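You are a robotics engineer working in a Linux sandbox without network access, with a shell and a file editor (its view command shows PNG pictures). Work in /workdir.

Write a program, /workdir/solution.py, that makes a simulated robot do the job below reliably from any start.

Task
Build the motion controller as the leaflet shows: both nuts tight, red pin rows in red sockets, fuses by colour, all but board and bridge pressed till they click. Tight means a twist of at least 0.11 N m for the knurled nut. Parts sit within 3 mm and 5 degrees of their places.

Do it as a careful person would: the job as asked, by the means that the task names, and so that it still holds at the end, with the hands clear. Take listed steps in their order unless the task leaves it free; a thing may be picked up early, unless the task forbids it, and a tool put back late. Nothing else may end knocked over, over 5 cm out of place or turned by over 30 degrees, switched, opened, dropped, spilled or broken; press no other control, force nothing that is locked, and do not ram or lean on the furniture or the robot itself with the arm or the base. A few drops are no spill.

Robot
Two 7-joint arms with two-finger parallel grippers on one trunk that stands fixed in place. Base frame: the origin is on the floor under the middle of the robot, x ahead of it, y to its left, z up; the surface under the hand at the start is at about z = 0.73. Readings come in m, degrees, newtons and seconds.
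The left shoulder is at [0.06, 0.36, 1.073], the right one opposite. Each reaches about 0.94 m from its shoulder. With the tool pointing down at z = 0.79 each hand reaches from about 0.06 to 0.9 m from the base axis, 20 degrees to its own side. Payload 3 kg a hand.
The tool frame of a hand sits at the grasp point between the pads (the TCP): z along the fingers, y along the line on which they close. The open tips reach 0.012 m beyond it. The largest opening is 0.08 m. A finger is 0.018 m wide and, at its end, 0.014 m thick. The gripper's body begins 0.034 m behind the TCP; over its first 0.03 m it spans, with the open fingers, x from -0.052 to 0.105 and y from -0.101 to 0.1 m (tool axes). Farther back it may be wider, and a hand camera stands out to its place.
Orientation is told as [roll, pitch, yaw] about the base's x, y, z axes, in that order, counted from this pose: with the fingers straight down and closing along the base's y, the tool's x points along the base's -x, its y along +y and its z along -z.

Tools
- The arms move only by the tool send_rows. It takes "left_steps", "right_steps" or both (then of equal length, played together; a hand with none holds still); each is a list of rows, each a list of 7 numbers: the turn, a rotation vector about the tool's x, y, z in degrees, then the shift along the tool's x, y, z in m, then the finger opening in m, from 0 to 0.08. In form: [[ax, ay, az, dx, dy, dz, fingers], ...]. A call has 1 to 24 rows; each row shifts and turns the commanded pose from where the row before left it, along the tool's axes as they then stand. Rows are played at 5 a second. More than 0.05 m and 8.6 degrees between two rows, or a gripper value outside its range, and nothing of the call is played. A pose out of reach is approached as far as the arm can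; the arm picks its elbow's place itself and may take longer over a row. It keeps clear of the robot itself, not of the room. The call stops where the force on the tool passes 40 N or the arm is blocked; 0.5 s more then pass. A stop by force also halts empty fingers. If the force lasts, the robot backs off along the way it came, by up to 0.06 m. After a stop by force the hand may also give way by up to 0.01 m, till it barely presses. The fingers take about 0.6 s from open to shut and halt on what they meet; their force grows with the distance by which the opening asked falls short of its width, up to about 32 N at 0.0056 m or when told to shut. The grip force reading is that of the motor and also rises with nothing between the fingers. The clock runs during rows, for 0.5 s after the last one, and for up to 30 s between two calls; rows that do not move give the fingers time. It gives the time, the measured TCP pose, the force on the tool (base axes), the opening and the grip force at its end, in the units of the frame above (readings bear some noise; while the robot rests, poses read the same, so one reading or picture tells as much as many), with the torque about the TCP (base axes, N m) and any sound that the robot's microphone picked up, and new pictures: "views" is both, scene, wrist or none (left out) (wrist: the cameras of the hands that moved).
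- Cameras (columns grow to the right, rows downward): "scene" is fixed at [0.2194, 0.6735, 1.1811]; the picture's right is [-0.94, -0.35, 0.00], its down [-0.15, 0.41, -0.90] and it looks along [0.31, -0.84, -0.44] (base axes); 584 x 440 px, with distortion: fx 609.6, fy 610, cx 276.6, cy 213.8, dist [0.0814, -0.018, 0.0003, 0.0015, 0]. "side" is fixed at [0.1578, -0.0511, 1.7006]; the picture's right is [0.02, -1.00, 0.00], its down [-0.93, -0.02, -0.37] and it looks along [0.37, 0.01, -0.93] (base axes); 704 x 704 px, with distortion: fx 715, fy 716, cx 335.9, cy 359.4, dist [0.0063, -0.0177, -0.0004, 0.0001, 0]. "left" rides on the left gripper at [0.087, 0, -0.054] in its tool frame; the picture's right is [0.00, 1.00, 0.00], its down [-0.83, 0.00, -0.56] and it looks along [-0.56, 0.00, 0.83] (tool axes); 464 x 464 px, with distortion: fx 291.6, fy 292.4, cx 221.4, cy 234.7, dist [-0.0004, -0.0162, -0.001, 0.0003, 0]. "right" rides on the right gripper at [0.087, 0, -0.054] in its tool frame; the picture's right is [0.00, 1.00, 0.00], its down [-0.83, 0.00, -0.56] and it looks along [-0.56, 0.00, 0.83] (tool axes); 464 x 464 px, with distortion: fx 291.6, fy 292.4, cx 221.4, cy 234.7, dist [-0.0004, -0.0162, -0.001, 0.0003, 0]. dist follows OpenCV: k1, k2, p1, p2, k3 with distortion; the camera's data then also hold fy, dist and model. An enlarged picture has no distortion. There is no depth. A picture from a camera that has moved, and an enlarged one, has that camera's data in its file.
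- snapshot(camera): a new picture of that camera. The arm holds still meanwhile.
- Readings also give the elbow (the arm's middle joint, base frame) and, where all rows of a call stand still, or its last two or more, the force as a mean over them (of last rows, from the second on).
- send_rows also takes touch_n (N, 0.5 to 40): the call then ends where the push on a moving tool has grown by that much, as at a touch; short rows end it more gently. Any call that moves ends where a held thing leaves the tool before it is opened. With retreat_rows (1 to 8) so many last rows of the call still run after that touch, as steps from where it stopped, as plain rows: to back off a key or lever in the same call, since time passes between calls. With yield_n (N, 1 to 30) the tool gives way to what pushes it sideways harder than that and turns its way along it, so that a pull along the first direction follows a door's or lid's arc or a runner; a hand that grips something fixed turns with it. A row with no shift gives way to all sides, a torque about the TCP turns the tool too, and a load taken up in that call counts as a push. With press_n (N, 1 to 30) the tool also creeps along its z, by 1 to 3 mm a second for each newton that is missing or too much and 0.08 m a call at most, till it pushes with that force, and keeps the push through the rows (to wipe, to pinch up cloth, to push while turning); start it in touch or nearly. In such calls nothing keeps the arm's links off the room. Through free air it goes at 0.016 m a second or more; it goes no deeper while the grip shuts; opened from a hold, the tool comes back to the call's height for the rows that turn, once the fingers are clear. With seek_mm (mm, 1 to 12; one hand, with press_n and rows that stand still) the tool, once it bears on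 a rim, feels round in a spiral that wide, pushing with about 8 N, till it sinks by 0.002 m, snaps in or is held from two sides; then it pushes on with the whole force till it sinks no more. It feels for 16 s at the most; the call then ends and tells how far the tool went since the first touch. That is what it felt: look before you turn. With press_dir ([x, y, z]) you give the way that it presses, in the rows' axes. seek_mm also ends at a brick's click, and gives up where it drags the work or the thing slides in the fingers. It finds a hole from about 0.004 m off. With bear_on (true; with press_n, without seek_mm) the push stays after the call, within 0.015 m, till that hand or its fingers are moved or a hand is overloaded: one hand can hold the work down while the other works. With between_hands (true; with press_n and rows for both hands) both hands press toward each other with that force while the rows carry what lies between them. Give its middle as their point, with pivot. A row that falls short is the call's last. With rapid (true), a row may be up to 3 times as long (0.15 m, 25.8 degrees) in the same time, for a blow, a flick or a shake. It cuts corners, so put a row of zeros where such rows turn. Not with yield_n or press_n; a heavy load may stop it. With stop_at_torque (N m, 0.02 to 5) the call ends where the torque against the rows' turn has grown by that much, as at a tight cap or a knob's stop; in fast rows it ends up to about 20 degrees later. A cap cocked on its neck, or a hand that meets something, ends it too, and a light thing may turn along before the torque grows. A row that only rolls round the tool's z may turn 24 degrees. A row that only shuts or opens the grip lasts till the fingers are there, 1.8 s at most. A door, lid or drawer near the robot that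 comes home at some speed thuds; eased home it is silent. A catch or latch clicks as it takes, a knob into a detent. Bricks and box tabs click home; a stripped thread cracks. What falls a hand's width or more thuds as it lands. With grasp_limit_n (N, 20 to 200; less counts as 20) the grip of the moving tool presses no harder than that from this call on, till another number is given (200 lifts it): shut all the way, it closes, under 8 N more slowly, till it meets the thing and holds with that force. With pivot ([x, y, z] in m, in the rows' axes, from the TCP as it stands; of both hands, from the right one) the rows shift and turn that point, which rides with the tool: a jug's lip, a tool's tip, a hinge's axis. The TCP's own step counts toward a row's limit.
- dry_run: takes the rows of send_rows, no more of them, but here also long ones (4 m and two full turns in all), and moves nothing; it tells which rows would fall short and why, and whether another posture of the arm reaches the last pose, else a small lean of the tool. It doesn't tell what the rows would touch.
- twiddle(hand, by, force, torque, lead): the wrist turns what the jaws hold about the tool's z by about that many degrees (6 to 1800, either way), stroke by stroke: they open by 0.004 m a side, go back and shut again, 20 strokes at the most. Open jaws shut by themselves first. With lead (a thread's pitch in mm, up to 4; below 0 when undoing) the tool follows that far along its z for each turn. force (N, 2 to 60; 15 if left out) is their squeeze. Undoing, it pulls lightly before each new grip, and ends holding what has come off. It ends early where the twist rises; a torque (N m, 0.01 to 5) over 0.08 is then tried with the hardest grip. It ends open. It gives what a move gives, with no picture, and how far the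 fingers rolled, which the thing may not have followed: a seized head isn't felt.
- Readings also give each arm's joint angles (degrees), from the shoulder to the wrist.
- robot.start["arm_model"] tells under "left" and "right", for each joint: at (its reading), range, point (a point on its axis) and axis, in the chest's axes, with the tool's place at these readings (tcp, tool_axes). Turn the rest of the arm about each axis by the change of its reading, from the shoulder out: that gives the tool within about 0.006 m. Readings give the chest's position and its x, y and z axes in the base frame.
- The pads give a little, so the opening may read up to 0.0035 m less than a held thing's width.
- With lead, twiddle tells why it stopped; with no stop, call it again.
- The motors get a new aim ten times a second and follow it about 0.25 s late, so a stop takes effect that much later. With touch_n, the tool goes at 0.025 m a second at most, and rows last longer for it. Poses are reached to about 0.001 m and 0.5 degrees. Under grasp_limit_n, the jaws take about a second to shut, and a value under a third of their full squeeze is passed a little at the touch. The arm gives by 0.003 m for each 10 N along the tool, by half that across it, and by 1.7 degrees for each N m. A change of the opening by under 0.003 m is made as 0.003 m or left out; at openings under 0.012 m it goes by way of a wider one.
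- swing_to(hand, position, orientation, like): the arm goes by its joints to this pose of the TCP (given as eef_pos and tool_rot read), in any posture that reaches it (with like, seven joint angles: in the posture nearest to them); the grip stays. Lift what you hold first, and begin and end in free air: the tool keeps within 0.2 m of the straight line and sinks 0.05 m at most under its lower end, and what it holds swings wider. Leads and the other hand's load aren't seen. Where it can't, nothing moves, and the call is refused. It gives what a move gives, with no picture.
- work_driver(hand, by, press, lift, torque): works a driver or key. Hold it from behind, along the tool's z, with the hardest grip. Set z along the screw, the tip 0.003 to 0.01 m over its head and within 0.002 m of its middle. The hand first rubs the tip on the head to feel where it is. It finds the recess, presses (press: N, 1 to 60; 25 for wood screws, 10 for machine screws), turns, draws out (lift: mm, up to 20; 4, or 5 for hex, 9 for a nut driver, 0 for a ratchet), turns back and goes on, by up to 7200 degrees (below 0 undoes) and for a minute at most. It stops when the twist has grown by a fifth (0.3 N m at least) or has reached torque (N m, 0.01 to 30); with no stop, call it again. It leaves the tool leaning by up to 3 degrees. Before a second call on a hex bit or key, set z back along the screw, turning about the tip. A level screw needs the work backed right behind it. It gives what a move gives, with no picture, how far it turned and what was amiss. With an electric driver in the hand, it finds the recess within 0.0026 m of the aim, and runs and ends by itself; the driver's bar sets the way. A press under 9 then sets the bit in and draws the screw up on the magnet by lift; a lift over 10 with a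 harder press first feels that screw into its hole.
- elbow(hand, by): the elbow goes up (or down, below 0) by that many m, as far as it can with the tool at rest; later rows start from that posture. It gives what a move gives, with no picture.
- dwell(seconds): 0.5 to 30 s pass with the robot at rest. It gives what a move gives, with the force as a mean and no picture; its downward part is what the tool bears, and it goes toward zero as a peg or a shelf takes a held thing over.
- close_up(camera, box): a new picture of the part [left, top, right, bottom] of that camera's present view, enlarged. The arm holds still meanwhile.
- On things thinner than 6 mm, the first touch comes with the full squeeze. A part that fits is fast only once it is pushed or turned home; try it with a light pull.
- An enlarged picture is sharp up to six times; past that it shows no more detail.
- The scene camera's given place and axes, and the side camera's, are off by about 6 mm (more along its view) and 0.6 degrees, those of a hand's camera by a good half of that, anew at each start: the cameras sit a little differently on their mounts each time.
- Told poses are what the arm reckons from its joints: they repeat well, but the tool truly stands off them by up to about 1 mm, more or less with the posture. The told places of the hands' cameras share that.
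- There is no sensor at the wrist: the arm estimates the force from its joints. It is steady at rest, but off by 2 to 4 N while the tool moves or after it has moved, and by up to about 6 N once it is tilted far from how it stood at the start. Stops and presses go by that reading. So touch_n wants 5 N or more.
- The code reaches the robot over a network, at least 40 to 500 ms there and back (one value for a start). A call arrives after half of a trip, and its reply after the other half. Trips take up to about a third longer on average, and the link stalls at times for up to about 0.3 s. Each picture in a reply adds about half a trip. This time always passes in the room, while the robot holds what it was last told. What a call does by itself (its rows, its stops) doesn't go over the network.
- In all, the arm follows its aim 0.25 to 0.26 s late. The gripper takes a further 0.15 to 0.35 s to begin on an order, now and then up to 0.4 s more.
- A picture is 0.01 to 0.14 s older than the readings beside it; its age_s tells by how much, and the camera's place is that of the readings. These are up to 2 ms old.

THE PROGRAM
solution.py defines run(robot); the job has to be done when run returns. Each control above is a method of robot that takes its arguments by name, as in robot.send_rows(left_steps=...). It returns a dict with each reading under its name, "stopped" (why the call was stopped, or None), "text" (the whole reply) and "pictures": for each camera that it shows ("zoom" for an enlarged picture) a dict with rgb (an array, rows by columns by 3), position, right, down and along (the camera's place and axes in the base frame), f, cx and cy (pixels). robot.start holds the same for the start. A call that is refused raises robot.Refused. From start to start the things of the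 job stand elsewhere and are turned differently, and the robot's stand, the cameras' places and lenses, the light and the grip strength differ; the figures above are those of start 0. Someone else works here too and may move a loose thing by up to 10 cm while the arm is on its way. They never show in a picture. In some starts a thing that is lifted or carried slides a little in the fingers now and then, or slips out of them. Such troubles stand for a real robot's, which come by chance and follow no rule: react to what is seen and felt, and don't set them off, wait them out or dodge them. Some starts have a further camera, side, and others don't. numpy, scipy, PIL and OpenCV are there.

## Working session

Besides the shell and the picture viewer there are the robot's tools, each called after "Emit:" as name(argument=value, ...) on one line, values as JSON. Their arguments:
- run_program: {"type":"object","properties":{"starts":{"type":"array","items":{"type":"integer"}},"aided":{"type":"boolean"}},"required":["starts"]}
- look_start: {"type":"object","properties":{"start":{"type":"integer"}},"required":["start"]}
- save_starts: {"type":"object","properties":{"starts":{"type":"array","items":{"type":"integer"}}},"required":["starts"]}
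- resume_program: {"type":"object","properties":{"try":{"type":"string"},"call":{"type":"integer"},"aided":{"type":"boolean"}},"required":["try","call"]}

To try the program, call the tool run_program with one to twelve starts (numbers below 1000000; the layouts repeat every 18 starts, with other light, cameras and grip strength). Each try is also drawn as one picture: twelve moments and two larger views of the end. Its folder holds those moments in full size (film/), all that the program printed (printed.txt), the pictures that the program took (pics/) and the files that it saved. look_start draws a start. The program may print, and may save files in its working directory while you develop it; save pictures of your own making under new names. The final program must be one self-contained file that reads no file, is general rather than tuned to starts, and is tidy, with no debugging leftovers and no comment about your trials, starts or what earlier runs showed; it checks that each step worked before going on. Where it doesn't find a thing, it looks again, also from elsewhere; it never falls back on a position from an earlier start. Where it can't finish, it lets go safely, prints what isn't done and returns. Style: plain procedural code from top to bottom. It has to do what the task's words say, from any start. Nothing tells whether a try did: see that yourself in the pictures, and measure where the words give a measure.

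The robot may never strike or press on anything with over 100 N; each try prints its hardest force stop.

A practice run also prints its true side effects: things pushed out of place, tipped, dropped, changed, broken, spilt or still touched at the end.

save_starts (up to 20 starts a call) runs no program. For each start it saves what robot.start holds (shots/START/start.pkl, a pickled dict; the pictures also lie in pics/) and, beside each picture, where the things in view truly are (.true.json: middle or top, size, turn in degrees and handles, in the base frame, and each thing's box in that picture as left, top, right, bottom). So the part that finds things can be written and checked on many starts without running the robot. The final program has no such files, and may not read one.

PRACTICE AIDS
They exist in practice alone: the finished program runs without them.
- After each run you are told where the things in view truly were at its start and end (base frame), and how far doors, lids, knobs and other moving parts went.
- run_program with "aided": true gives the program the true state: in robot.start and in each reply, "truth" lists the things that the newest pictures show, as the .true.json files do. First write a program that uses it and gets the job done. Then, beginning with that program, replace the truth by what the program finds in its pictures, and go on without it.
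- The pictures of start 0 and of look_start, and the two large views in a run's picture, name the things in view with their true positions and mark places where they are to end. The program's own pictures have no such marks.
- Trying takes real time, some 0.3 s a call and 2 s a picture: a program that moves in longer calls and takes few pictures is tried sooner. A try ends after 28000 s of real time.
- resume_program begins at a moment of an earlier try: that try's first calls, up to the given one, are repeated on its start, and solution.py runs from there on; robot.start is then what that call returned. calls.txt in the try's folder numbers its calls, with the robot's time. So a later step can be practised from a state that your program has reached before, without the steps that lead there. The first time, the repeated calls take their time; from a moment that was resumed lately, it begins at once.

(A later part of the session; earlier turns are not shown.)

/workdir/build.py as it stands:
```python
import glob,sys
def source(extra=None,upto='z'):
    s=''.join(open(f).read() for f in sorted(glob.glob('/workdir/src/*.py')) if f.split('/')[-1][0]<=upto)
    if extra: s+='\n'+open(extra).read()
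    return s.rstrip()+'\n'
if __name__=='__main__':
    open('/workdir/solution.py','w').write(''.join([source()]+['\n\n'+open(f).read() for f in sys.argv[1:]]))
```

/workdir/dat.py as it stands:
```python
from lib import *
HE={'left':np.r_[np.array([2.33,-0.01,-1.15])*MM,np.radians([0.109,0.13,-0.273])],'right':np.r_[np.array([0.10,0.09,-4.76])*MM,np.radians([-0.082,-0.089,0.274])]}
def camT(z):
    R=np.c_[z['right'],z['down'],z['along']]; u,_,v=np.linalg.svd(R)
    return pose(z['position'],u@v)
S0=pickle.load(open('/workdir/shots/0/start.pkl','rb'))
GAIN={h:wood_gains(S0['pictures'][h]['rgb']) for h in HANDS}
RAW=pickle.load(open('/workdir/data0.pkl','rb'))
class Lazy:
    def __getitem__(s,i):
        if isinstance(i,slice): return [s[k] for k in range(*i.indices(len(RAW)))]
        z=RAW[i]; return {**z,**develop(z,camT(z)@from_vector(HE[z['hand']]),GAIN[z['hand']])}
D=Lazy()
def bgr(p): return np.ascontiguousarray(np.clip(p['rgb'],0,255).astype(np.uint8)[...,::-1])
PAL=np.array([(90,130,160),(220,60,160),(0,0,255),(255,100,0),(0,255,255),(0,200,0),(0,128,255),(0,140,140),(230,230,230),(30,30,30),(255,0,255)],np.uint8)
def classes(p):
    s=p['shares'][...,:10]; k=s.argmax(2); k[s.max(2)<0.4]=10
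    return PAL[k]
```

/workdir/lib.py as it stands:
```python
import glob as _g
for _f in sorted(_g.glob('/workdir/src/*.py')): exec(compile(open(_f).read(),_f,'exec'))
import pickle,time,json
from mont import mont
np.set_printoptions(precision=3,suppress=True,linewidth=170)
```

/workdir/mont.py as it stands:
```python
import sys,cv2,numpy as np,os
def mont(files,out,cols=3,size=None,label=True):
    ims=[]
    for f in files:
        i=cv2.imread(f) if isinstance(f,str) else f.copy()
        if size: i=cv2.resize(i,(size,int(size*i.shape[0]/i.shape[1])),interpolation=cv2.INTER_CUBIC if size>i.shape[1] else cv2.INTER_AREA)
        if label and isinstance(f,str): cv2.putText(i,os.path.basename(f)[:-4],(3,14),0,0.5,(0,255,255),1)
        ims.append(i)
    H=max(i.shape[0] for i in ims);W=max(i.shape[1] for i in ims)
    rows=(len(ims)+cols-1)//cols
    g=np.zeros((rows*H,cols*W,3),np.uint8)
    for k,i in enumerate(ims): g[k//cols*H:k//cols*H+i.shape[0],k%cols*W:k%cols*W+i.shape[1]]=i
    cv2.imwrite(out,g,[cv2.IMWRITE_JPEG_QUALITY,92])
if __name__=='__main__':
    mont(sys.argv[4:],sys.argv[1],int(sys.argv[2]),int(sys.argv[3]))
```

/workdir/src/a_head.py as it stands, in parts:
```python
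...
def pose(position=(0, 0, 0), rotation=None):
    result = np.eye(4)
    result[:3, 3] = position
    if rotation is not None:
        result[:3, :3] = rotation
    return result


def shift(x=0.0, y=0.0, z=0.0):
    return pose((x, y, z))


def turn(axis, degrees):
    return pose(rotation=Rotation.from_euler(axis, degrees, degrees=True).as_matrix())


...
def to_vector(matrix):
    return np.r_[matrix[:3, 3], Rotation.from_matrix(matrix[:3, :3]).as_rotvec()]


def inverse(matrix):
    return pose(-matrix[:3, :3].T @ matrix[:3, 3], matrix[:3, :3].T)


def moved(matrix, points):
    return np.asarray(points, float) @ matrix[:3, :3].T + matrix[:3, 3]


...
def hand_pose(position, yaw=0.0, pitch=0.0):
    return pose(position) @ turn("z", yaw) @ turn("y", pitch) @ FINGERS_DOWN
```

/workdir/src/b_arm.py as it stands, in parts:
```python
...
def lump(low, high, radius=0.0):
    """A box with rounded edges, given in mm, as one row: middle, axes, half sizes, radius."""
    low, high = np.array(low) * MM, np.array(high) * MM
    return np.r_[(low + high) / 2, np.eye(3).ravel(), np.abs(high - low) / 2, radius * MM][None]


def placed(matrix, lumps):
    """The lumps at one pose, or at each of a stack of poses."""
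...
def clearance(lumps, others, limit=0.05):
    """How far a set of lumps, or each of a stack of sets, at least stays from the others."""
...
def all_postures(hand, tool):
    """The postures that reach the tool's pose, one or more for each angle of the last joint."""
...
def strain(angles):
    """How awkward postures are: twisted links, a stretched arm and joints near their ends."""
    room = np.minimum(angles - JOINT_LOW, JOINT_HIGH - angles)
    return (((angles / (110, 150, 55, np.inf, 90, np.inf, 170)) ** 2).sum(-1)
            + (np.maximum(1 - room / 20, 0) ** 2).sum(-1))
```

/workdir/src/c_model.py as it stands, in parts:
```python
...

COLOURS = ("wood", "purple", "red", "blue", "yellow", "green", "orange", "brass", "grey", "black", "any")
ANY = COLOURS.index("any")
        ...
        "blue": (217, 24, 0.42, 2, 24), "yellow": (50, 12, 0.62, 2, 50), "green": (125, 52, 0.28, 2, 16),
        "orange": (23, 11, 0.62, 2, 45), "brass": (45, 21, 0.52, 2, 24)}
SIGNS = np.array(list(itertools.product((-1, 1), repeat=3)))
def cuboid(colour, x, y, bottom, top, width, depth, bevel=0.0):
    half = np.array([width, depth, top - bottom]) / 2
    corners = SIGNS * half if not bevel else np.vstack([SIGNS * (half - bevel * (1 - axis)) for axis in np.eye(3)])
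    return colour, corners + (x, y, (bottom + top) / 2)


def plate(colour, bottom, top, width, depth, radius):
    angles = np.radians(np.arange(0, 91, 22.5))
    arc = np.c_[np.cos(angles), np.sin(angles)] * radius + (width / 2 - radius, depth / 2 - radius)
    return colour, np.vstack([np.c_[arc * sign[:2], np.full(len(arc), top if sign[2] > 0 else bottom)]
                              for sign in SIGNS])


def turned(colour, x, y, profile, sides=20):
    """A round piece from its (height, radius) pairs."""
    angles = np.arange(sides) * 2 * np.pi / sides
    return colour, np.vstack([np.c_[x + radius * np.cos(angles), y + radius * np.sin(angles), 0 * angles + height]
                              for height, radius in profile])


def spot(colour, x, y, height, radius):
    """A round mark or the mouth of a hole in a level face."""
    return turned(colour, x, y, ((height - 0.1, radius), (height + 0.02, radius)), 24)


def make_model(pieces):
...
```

View /workdir/v/a.jpg

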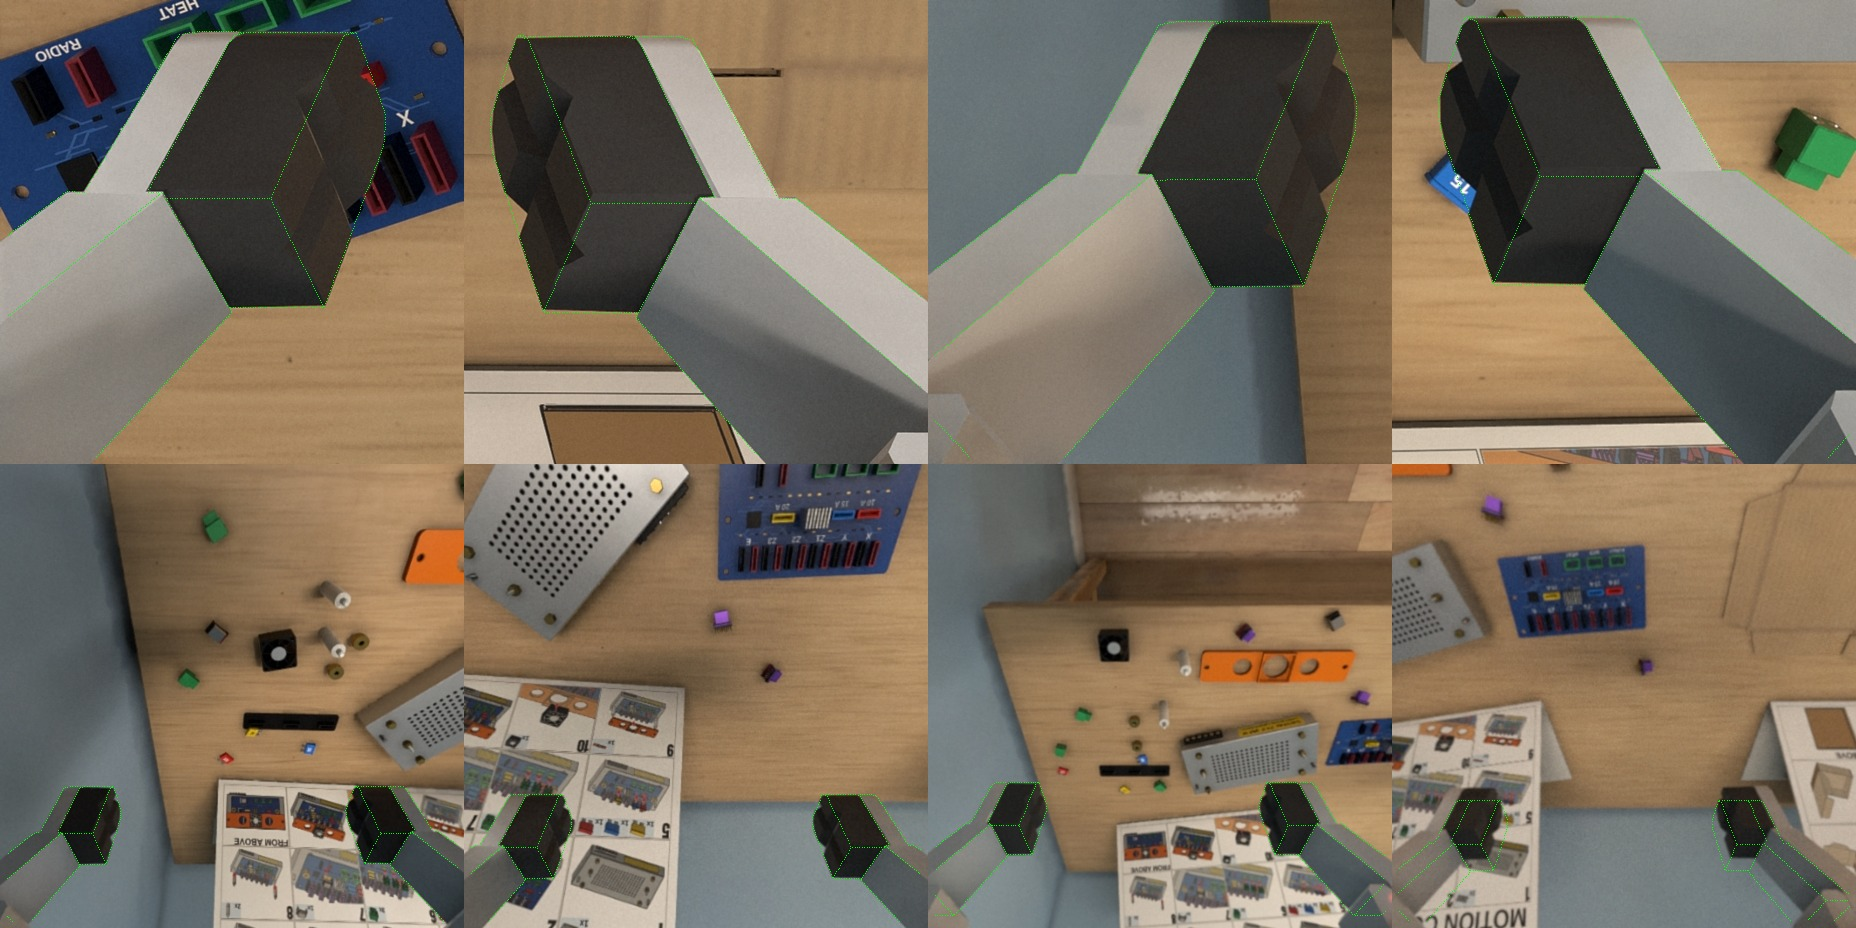

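```bash
cd /workdir && cat > src/d_parts.py <<'EOF'
# ---------------------------------------------------------------------------------------------
# The parts. Seen from the front of the finished controller, x is to the right, y to the back and
# z up; a part's origin lies in the face on which it is seated.
# ---------------------------------------------------------------------------------------------

STUDS = ((-81, -4), (81, -4))
POST_PINS = ((-99, 30), (99, 30))
DRIVER_SOCKETS = [(x, 31) for x in range(-60, 61, 24)]
FUSE_SOCKETS = {"red": (-50, -4), "blue": (-26, -4), "yellow": (30, -4)}
BLOCK_SOCKETS = ((-56, -39), (-29, -39), (-2, -39))
RADIO_SOCKET = (44, -37)


def module(colour, row, pins):
    """A small circuit board on a red and a black row of pins."""
    length = pins * 2.54 + 0.05
    pieces = [cuboid(colour, 0, 0, 2.5, 4.1, 2 * row + 3, length, 0.24)]
    for x, shade in ((-row, "red"), (row, "black")):
        pieces += [cuboid(shade, x, 0, 0, 2.5, 2.8, length, 0.22), cuboid(shade, x, 0, 4.1, 5.1, 2.8, length, 0.22)]
        pieces += [turned("brass", x, 2.54 * (pin - pins / 2 + 0.5), ((-6, 0.42), (0, 0.42)), 4)
                   for pin in range(pins)]
    return pieces


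def socket_pair(x, y, row, length):
    return [cuboid("red", x - row, y, 1.6, 10.1, 5.5, length), cuboid("black", x + row, y, 1.6, 10.1, 5.5, length)]


def finger_pair(opening):
    def tip(inner, outer):
        return np.array([(side * x, y, z) for side in (-1, 1) for y in (inner, outer)
                         for x, z in ((8.25, -5.7), (8.25, 10), (6.3, 12))])

    shank = np.array([(side * x, y, z) for side in (-1, 1)
                      for x, y, z in ((9, 8.2, -5.7), (9, 15.7, -5.7), (10.4, 17.5, -22), (10.4, 25.3, -22))])
    return make_model([(colour, (points + (0, opening / MM / 2, 0)) * (1, side, 1)) for side in (-1, 1)
                       for colour, points in (("black", tip(0, 9.9)), ("any", tip(9.9, 14.9)), ("any", shank))])


SHAPES = {
    "power supply": [cuboid("grey", 0, 0, -30, 0, 214.4, 113.6, 0.8), cuboid("black", 66, -61, -25, -13, 66, 9)]
    + [turned("brass", x, y, ((0, 5.5), (8, 5.5)), 6) for x in (-81, 81) for y in (-44, -4, 43)]
    + [turned("any", x, y, ((8, 2), (18.3, 2), (20, 1)), 12) for x, y in STUDS]
    + [turned("any", 81, 43, ((8, 1.9), (13.5, 1.9), (16.5, 0.6)), 12)]
    + [turned("any", x, y, ((0, 3), (10.3, 3), (12.3, 1.7)), 12) for x, y in POST_PINS]
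    + [turned("black", x, y, ((-0.1, 2), (0.02, 2)), 8) for x in range(-60, 61, 8) for y in range(-32, 33, 8)],
    "board": [plate("navy", 0, 1.6, 180, 104, 4), cuboid("any", 2.5, -3, 1.6, 23.5, 18.9, 15.9),
              cuboid("black", 56, -3, 1.6, 2.9, 14, 14)]
    + [spot("any", x, y, 1.6, 2.55) for x, y in STUDS + ((81, 43),)]
    + sum((socket_pair(x, y, 6.35, 22.8) for x, y in DRIVER_SOCKETS), socket_pair(*RADIO_SOCKET, 10.2, 17.6))
    + [cuboid(colour, x, y, 1.6, 10.6, 20.6, 7) for colour, (x, y) in FUSE_SOCKETS.items()]
    + [cuboid("green", x, y, 1.6, 11.1, 18.3, 11.3) for x, y in BLOCK_SOCKETS],
    "bridge": [plate("orange", 0, 7, 214, 48.2, 5), spot("any", 0, 0, 7, 18)]
    + [piece for side in (-1, 1) for piece in (
        cuboid("orange", side * 22.75, 0, 7, 13, 1.6, 47.1), cuboid("orange", 0, side * 22.75, 7, 13, 43.9, 1.6),
        spot("any", side * 48, 0, 7, 13), spot("any", side * 99, 0, 7, 3.6))],
    "rack": [plate("black", 0, 2.5, 132, 28, 4)] + [cuboid("black", x, 0, 2.5, 10, 21, 7) for x in (-49, 0, 49)],
    "fan": [plate("black", 0, 20, 40, 40, 3.2), spot("grey", 0, 0, 20, 8)],
    "driver": module("purple", 6.35, 8) + [cuboid("purple", 0, 0, 4.1, 6.5, 9.6, 14.85, 0.24)]
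    + [cuboid("purple", x, 0, 6.5, 17.5, 1.3, 14.85, 0.24) for x in (-4.15, -1.38, 1.38, 4.15)],
    "radio": module("black", 10.2, 6) + [cuboid("grey", 0, 0, 4.1, 10.4, 15.3, 12.9, 0.2)],
    "block": [cuboid("green", 0, 0, 0, 15, 17, 13, 0.64), cuboid("green", 0, 0, -8, 0, 13.55, 6.7, 0.5)],
    "nut": [turned("brass", 0, 0, ((0, 8.8), (12, 8.8))), spot("any", 0, 0, 12, 3.25)],
    "post": [turned("grey", 0, 0, ((0, 7.2), (49, 7.2))), turned("grey", 0, 0, ((49, 3), (57.5, 3), (59.3, 1.9)))],
    **{colour + " fuse": [cuboid(colour, 0, 0, 0, 11, 18.4, 4.65, 0.3), cuboid(colour, 0, 0, 11, 13, 19.15, 5.5, 0.3)]
       + [cuboid("grey", x, 0, -6.5, 0, 5.1, 0.7) for x in (-4.7, 4.7)] for colour in FUSE_SOCKETS},
}
MODELS = {kind: make_model(pieces) for kind, pieces in SHAPES.items()}
LARGE = ("power supply", "board", "bridge", "rack")


def bulk(kind):
    """The room that a part takes up: its pieces if it is large, else one box."""
    low, high = MODELS[kind]["low"] / MM, MODELS[kind]["high"] / MM
    if kind in ("nut", "post"):
        radius = high[0, 0]
        return np.vstack([placed(turn("z", angle), lump((-radius, -radius / 2.4, 0), (radius, radius / 2.4, high[0, 2])))
                          for angle in (0, 45, 90, 135)] + [lump(low[-1], high[-1])])
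    if kind in LARGE:
        return np.vstack([lump(one, two) for one, two in zip(low, high) if two[2] - one[2] > 0.5])
    return lump(low.min(0), high.max(0))


BULK = {kind: bulk(kind) for kind in MODELS}


EOF
python3 - <<'EOF'
s=open('/workdir/src/c_model.py').read()
s=s.replace('"red", "blue", "yellow", "green", "orange", "brass", "grey"','"red", "blue", "navy", "yellow", "green", "orange", "brass", "grey"')
s=s.replace('''"orange": (23, 11, 0.62, 2, 45), "brass": (45, 21, 0.52, 2, 24)}''','''"orange": (23, 11, 0.62, 2, 45), "brass": (45, 21, 0.52, 2, 24), "navy": (230, 38, 0.16, 2, 20)}''')
open('/workdir/src/c_model.py','w').write(s)
s=open('/workdir/dat.py').read()
s=s.replace("(255,100,0),","(255,100,0),(120,40,0),").replace("[...,:10]","[...,:11]").replace("]=10","]=11")
open('/workdir/dat.py','w').write(s)
EOF
cat > x1.py <<'EOF'
import time
def run(robot):
    np.set_printoptions(precision=2,suppress=True,linewidth=170)
    last={'r':robot.start}
    def q(h): return (np.array(last['r'][h+'_joint angles'])-JOINT_ZERO)*JOINT_SIGN
    def eef(h): return pose(last['r'][h+'_eef_pos'],Rotation.from_euler('xyz',last['r'][h+'_tool_rot'],degrees=True).as_matrix())@FINGERS_DOWN
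    def best(h,T,extra=0):
        P=all_postures(h,T)
        if not len(P): return None
        return P[(strain(P)+extra*P[:,2]/50+(((P-q(h))/300)**2).sum(1)).argmin()]
    def swing(h,T,a):
        t0=last['r']['time_s'];t=time.time();q0=q(h)
        try:
            r=robot.swing_to(hand=h,position=list(T[:3,3]),orientation=list(Rotation.from_matrix((T@FINGERS_DOWN)[:3,:3]).as_euler('xyz',degrees=True)),like=list(a*JOINT_SIGN+JOINT_ZERO))
        except robot.Refused as e:
            print('refused',h,e); return False
        last['r']=r
        print('swing',h,'maxdq %.0f'%np.abs(a-q0).max(),'dt %.1f real %.1f'%(r['time_s']-t0,time.time()-t),'dq',q(h)-a,'err',to_vector(inverse(T)@eef(h))*1000,r['stopped'])
        return True
    def rows(h,d,n,g=0.02,**k):
        r=robot.send_rows(**{h+'_steps':[[0,0,0,*[x/n for x in d],g]]*n},**k); last['r']=r; return r
    T=hand_pose((0.45,-0.3,0.95),30)
    for e in (0,2,-2): swing('right',T,best('right',T,e))
    print(last['r']['text'])
    T=hand_pose((0.45,-0.3,0.95),-100); swing('right',T,best('right',T))
    T=hand_pose((0.45,-0.3,0.95),100); swing('right',T,best('right',T))
    a=q('right'); rows('right',(0,0,0.06),3); print('drift',q('right')-a)
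    rows('right',(0,0,-0.06),3); print('drift',q('right')-a)
    rows('left',(0,0,0),3)
    C=np.array([0.42,0.0,0.92])
    for V,rl,rr in ((120,90,-90),(120,-90,90),(100,90,-90),(100,-90,90),(120,90,0),(120,-90,0),(95,90,0),(95,-90,0),(170,90,0)):
        L=pose(C)@turn('x',-V/2)@turn('z',rl)@FINGERS_DOWN@shift(z=-0.013)
        R=pose(C)@turn('x',V/2)@turn('z',rr)@FINGERS_DOWN@shift(z=-0.013)
        cl=clearance(placed(L,PALM),placed(R,PALM),0.2)
        print('== V',V,rl,rr,'camera heights',moved(L,(0.087,0,-0.054))[2]-C[2],moved(R,(0.087,0,-0.054))[2]-C[2],'palm clearance',cl)
        if cl<0.004: continue
        Lb,Rb=L@shift(z=-0.15),R@shift(z=-0.15)
        al,ar=best('left',Lb),best('right',Rb)
        if al is None or ar is None: print('no ik');continue
        print(al,ar)
        if not swing('right',Rb,ar) or not swing('left',Lb,al): continue
        rows('left',(0,0,0.15),5); rows('right',(0,0,0.10),4)
        r=robot.dry_run(right_steps=[[0,0,0,0,0,0.01,0.02]]*7); print(r['text'][:400])
        r=rows('right',(0,0,0.05),10,views='scene')
        print('short by',to_vector(inverse(eef('right'))@R)[:3]*1000,to_vector(inverse(eef('left'))@L)[:3]*1000,r['stopped'],r['right_force'],r['text'][:200])
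        rows('right',(0,0,-0.15),5); rows('left',(0,0,-0.15),5)
EOF
python3 build.py x1.py && python3 -c "import solution"
```

```text
(no output)
```

Emit:
run_program(starts=[0])

```text
start 0: the program ran to its end; ended at 95 s after 48 calls; force stops 0; side effects: none; picture: runs/006_start0/film.png
truly, at the start (base frame, m): power supply middle [0.503, -0.131, 0.755], turned -90.0 degrees; control board middle [0.603, 0.095, 0.742], turned -70.0 degrees; fan bridge middle [0.383, -0.11, 0.736], turned 91.0 degrees; stepper driver middle [0.442, 0.121, 0.737], turned -56.0 degrees; stepper driver middle [0.569, 0.26, 0.737], turned -10.0 degrees; stepper driver middle [0.469, 0.238, 0.737], turned -176.0 degrees; stepper driver middle [0.38, 0.204, 0.737], turned -178.0 degrees; stepper driver middle [0.423, 0.058, 0.737], turned 23.0 degrees; stepper driver middle [0.385, 0.156, 0.737], turned 66.0 degrees; radio module middle [0.392, -0.346, 0.738], turned 6.0 degrees; ten amp fuse middle [0.579, -0.39, 0.733], turned -101.0 degrees; fifteen amp fuse middle [0.621, -0.211, 0.733], turned 50.0 degrees; twenty amp fuse middle [0.665, -0.327, 0.745], turned -89.0 degrees; terminal block middle [0.488, -0.268, 0.736], turned 58.0 degrees; terminal block middle [0.671, -0.121, 0.736], turned 108.0 degrees; terminal block middle [0.61, -0.091, 0.736], turned -112.0 degrees
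truly, at the end (base frame, m): power supply middle [0.503, -0.131, 0.755], turned -90.0 degrees; control board middle [0.603, 0.095, 0.742], turned -70.0 degrees; fan bridge middle [0.383, -0.11, 0.736], turned 91.0 degrees; stepper driver middle [0.442, 0.121, 0.737], turned -56.0 degrees; stepper driver middle [0.569, 0.26, 0.737], turned -10.0 degrees; stepper driver middle [0.469, 0.238, 0.737], turned -176.0 degrees; stepper driver middle [0.38, 0.204, 0.737], turned -178.0 degrees; stepper driver middle [0.423, 0.058, 0.737], turned 23.0 degrees; stepper driver middle [0.385, 0.156, 0.737], turned 66.0 degrees; radio module middle [0.392, -0.346, 0.738], turned 6.0 degrees; ten amp fuse middle [0.579, -0.39, 0.733], turned -101.0 degrees; fifteen amp fuse middle [0.621, -0.211, 0.733], turned 50.0 degrees; twenty amp fuse middle [0.665, -0.327, 0.745], turned -89.0 degrees; terminal block middle [0.488, -0.268, 0.736], turned 58.0 degrees; terminal block middle [0.671, -0.121, 0.736], turned 108.0 degrees; terminal block middle [0.61, -0.091, 0.736], turned -112.0 degrees
129.38  -74.  ] [  19.62  -20.24    0.51 -154.26   68.95  129.38  -74.  ]
swing right maxdq 14 dt 1.1 real 0.6 dq [ 0.38 -0.06 -0.31 -0.04 -0.15  0.12  0.1 ] err [-0.48  0.    0.07 -1.34  0.   -1.12] None
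swing left maxdq 14 dt 1.2 real 0.6 dq [ 0.48  0.14 -0.51  0.16 -0.35  0.02  0.1 ] err [-0.01  0.5  -0.18  1.34  1.75  1.12] None
every row is in reach
short by [0.03 0.6  3.47] [-4.29 -0.4   1.27] None [-0.7, -10.6, 5.6] time_s: 62.9
left_eef_pos: [0.4204, 0.0137, 0.9259]
left_tool_rot: [-0.2, -49.7, -89.9]
left_force: [-1.4, 9.8, -4.7]
left_wrist_torque: [0.07, -0.31, -0.08]
left_finger_gap: 0.0198
left_grasp_force: 
== V 120 90 0 camera heights 0.10884421012924606 0.033499999999999974 palm clearance -0.00391630050755612
== V 120 -90 0 camera heights -0.04184421012924622 0.033499999999999974 palm clearance 0.03046667900320913
[  23.44  -15.78   -9.82 -155.81   77.33  123.21  -88.  ] [  23.44  -15.78   -9.82 -155.81   77.33  123.21    2.  ]
swing right maxdq 76 dt 2.6 real 1.3 dq [-2.24 -0.12  2.32 -0.09  0.37 -0.31  0.1 ] err [-0.1   0.33 -0.23  1.74 -2.15  3.26] None
swing left maxdq 14 dt 1.1 real 1.0 dq [-0.84  0.08  0.72  0.01  0.07 -0.41 -0.4 ] err [ 0.23 -0.1  -0.6   0.35 -3.51  5.2 ] None
every row is in reach
short by [0.   0.03 0.26] [0.2  0.1  0.05] None [2.1, -2.9, -1.0] time_s: 75.6
left_eef_pos: [0.4199, 0.0112, 0.9267]
left_tool_rot: [0.3, -60.1, -90.5]
left_force: [-1.9, 1.4, 1.0]
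left_wrist_torque: [0.09, -0.21, -0.07]
left_finger_gap: 0.0198
left_grasp_force: 0.
== V 95 90 0 camera heights 0.10940767221273007 0.045264543910249255 palm clearance -0.032516660498395404
== V 95 -90 0 camera heights -0.018878584392231557 0.045264543910249255 palm clearance 0.00016575303584576845
== V 170 90 0 camera heights 0.09250837349807484 0.005839434764093099 palm clearance 0.08728634595619547
[ -31.95   10.41   31.51 -152.45   85.82   99.59   64.  ] [ -31.95   10.41   31.51 -152.45   85.82   99.59  -26.  ]
swing right maxdq 52 dt 2.3 real 1.4 dq [ 1.55 -0.11 -1.51 -0.05  0.28 -0.29  0.  ] err [-0.4   0.    0.08 -0.   -1.59  1.89] None
swing left maxdq 152 dt 4.4 real 2.7 dq [ 2.45 -0.41 -2.51 -0.15  0.48 -0.49 -0.2 ] err [ 0.07  0.2  -0.33  5.31  0.02  1.67] None
every row is in reach
short by [-0.2   0.06  0.25] [ 0.24 -0.5   0.13] None [1.4, -3.6, 1.1] time_s: 91.3
left_eef_pos: [0.4195, 0.0131, 0.9209]
left_tool_rot: [-2.2, 85.0, 88.0]
left_force: [-2.3, 2.5, 0.5]
left_wrist_torque: [0.16, -0.16, 0.02]
left_finger_gap: 0.0198
left_grasp_force: 0.0
```

```bash
cd /workdir && grep -v '^left_\|^right_\|^chest' runs/006_start0/printed.txt | head -48; ls runs/006_start0/pics; python3 mont.py v/a.jpg 3 584 runs/006_start0/pics/*scene.png
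```

```text
swing right maxdq 29 dt 1.6 real 0.9 dq [-0.46 -0.15  0.7  -0.2   0.18  0.24 -0.2 ] err [-0.05  0.89 -0.1   3.48 -3.5  -3.48] None
swing right maxdq 45 dt 2.0 real 1.1 dq [-2.21  0.59  2.31 -0.1   1.52  0.29 -1.1 ] err [-0.08  1.34 -0.1   0.    0.    0.  ] None
swing right maxdq 84 dt 3.1 real 1.8 dq [ 2.66  0.72 -2.74 -0.24 -1.86  0.46  1.3 ] err [ 0.05  0.72 -0.1   1.75 -0.   -1.75] None
time_s: 6.7
the right forearm leant on something, up to 26 N
swing right maxdq 134 dt 4.0 real 2.4 dq [-0.91 -0.07  0.98  0.06  0.05 -0.22 -0.2 ] err [ 0.38 -0.17  0.2   1.73 -5.24 -5.23] None
swing right maxdq 190 dt 5.2 real 2.8 dq [ 0.64  0.15 -0.6   0.2  -0.32 -0.36  0.4 ] err [-0.06 -0.21 -0.3  -3.49  1.74  1.75] None
drift [ 0.   9.2 -0.1 -2.3 -0.2 12.   0.1]
drift [ 0.2 -0.4 -0.3 -0.4  0.   0.6  0. ]
== V 120 90 -90 camera heights 0.10884421012924606 0.10884421012924606 palm clearance 0.006137515547371363
[  23.44  -15.78   -9.82 -155.81   77.33  123.21   92.  ] [  23.44  -15.78   -9.82 -155.81   77.33  123.21   92.  ]
swing right maxdq 139 dt 4.0 real 2.2 dq [-3.04 -0.02  3.02 -0.19  0.77 -0.71 -0.4 ] err [ 0.17 -0.5   0.09 -1.98  1.75 -0.87] None
swing left maxdq 77 dt 2.6 real 1.9 dq [-0.84 -0.02  0.82 -0.09  0.17 -0.21  0.  ] err [-0.08  0.4   0.46 -0.23  0.   -0.87] None
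every row is in reach
short by [ 0.24 -0.71  3.02] [ 3.16 -0.1   1.44] None [1.4, -9.2, 5.2] time_s: 32.6
== V 120 -90 90 camera heights -0.04184421012924622 -0.04184421012924622 palm clearance 0.046726896031426
[  23.44  -15.78   -9.82 -155.81   77.33  123.21  -88.  ] [  23.44  -15.78   -9.82 -155.81   77.33  123.21  -88.  ]
swing right maxdq 180 dt 5.1 real 2.7 dq [ 0.06 -0.02  0.02 -0.09  0.07  0.19 -0.2 ] err [ 0.58 -0.2   0.4   0.94  1.73 -3.5 ] None
swing left maxdq 180 dt 5.0 real 2.9 dq [ 1.86 -0.12 -1.78 -0.09 -0.03  0.49 -0.1 ] err [-0.    0.1  -0.39 -1.98 -1.75  0.87] None
every row is in reach
short by [-0.03  0.61  3.04] [-3.63 -0.41  1.87] None [0.1, -10.9, 4.7] time_s: 51.6
== V 100 90 -90 camera heights 0.10971263640034923 0.10971263640034923 palm clearance -0.022516660498395406
== V 100 -90 90 camera heights -0.02357909670235303 -0.02357909670235303 palm clearance 0.020479155108163415
[  19.62  -20.24    0.51 -154.26   68.95  129.38  -74.  ] [  19.62  -20.24    0.51 -154.26   68.95  129.38  -74.  ]
swing right maxdq 14 dt 1.1 real 0.6 dq [ 0.38 -0.06 -0.31 -0.04 -0.15  0.12  0.1 ] err [-0.48  0.    0.07 -1.34  0.   -1.12] None
swing left maxdq 14 dt 1.2 real 0.6 dq [ 0.48  0.14 -0.51  0.16 -0.35  0.02  0.1 ] err [-0.01  0.5  -0.18  1.34  1.75  1.12] None
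every row is in reach
short by [0.03 0.6  3.47] [-4.29 -0.4   1.27] None [-0.7, -10.6, 5.6] time_s: 62.9
== V 120 90 0 camera heights 0.10884421012924606 0.033499999999999974 palm clearance -0.00391630050755612
== V 120 -90 0 camera heights -0.04184421012924622 0.033499999999999974 palm clearance 0.03046667900320913
[  23.44  -15.78   -9.82 -155.81   77.33  123.21  -88.  ] [  23.44  -15.78   -9.82 -155.81   77.33  123.21    2.  ]
swing right maxdq 76 dt 2.6 real 1.3 dq [-2.24 -0.12  2.32 -0.09  0.37 -0.31  0.1 ] err [-0.1   0.33 -0.23  1.74 -2.15  3.26] None
swing left maxdq 14 dt 1.1 real 1.0 dq [-0.84  0.08  0.72  0.01  0.07 -0.41 -0.4 ] err [ 0.23 -0.1  -0.6   0.35 -3.51  5.2 ] None
every row is in reach
short by [0.   0.03 0.26] [0.2  0.1  0.05] None [2.1, -2.9, -1.0] time_s: 75.6
== V 95 90 0 camera heights 0.10940767221273007 0.045264543910249255 palm clearance -0.032516660498395404
== V 95 -90 0 camera heights -0.018878584392231557 0.045264543910249255 palm clearance 0.00016575303584576845
== V 170 90 0 camera heights 0.09250837349807484 0.005839434764093099 palm clearance 0.08728634595619547
[ -31.95   10.41   31.51 -152.45   85.82   99.59   64.  ] [ -31.95   10.41   31.51 -152.45   85.82   99.59  -26.  ]
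swing right maxdq 52 dt 2.3 real 1.4 dq [ 1.55 -0.11 -1.51 -0.05  0.28 -0.29  0.  ] err [-0.4   0.    0.08 -0.   -1.59  1.89] None
swing left maxdq 152 dt 4.4 real 2.7 dq [ 2.45 -0.41 -2.51 -0.15  0.48 -0.49 -0.2 ] err [ 0.07  0.2  -0.33  5.31  0.02  1.67] None
every row is in reach
short by [-0.2   0.06  0.25] [ 0.24 -0.5   0.13] None [1.4, -3.6, 1.1] time_s: 91.3

000_left.json
000_left.png
000_right.json
000_right.png
000_scene.json
000_scene.png
000_side.json
000_side.png
018_scene.json
018_scene.png
028_scene.json
028_scene.png
037_scene.json
037_scene.png
046_scene.json
046_scene.png
056_scene.json
056_scene.png
```

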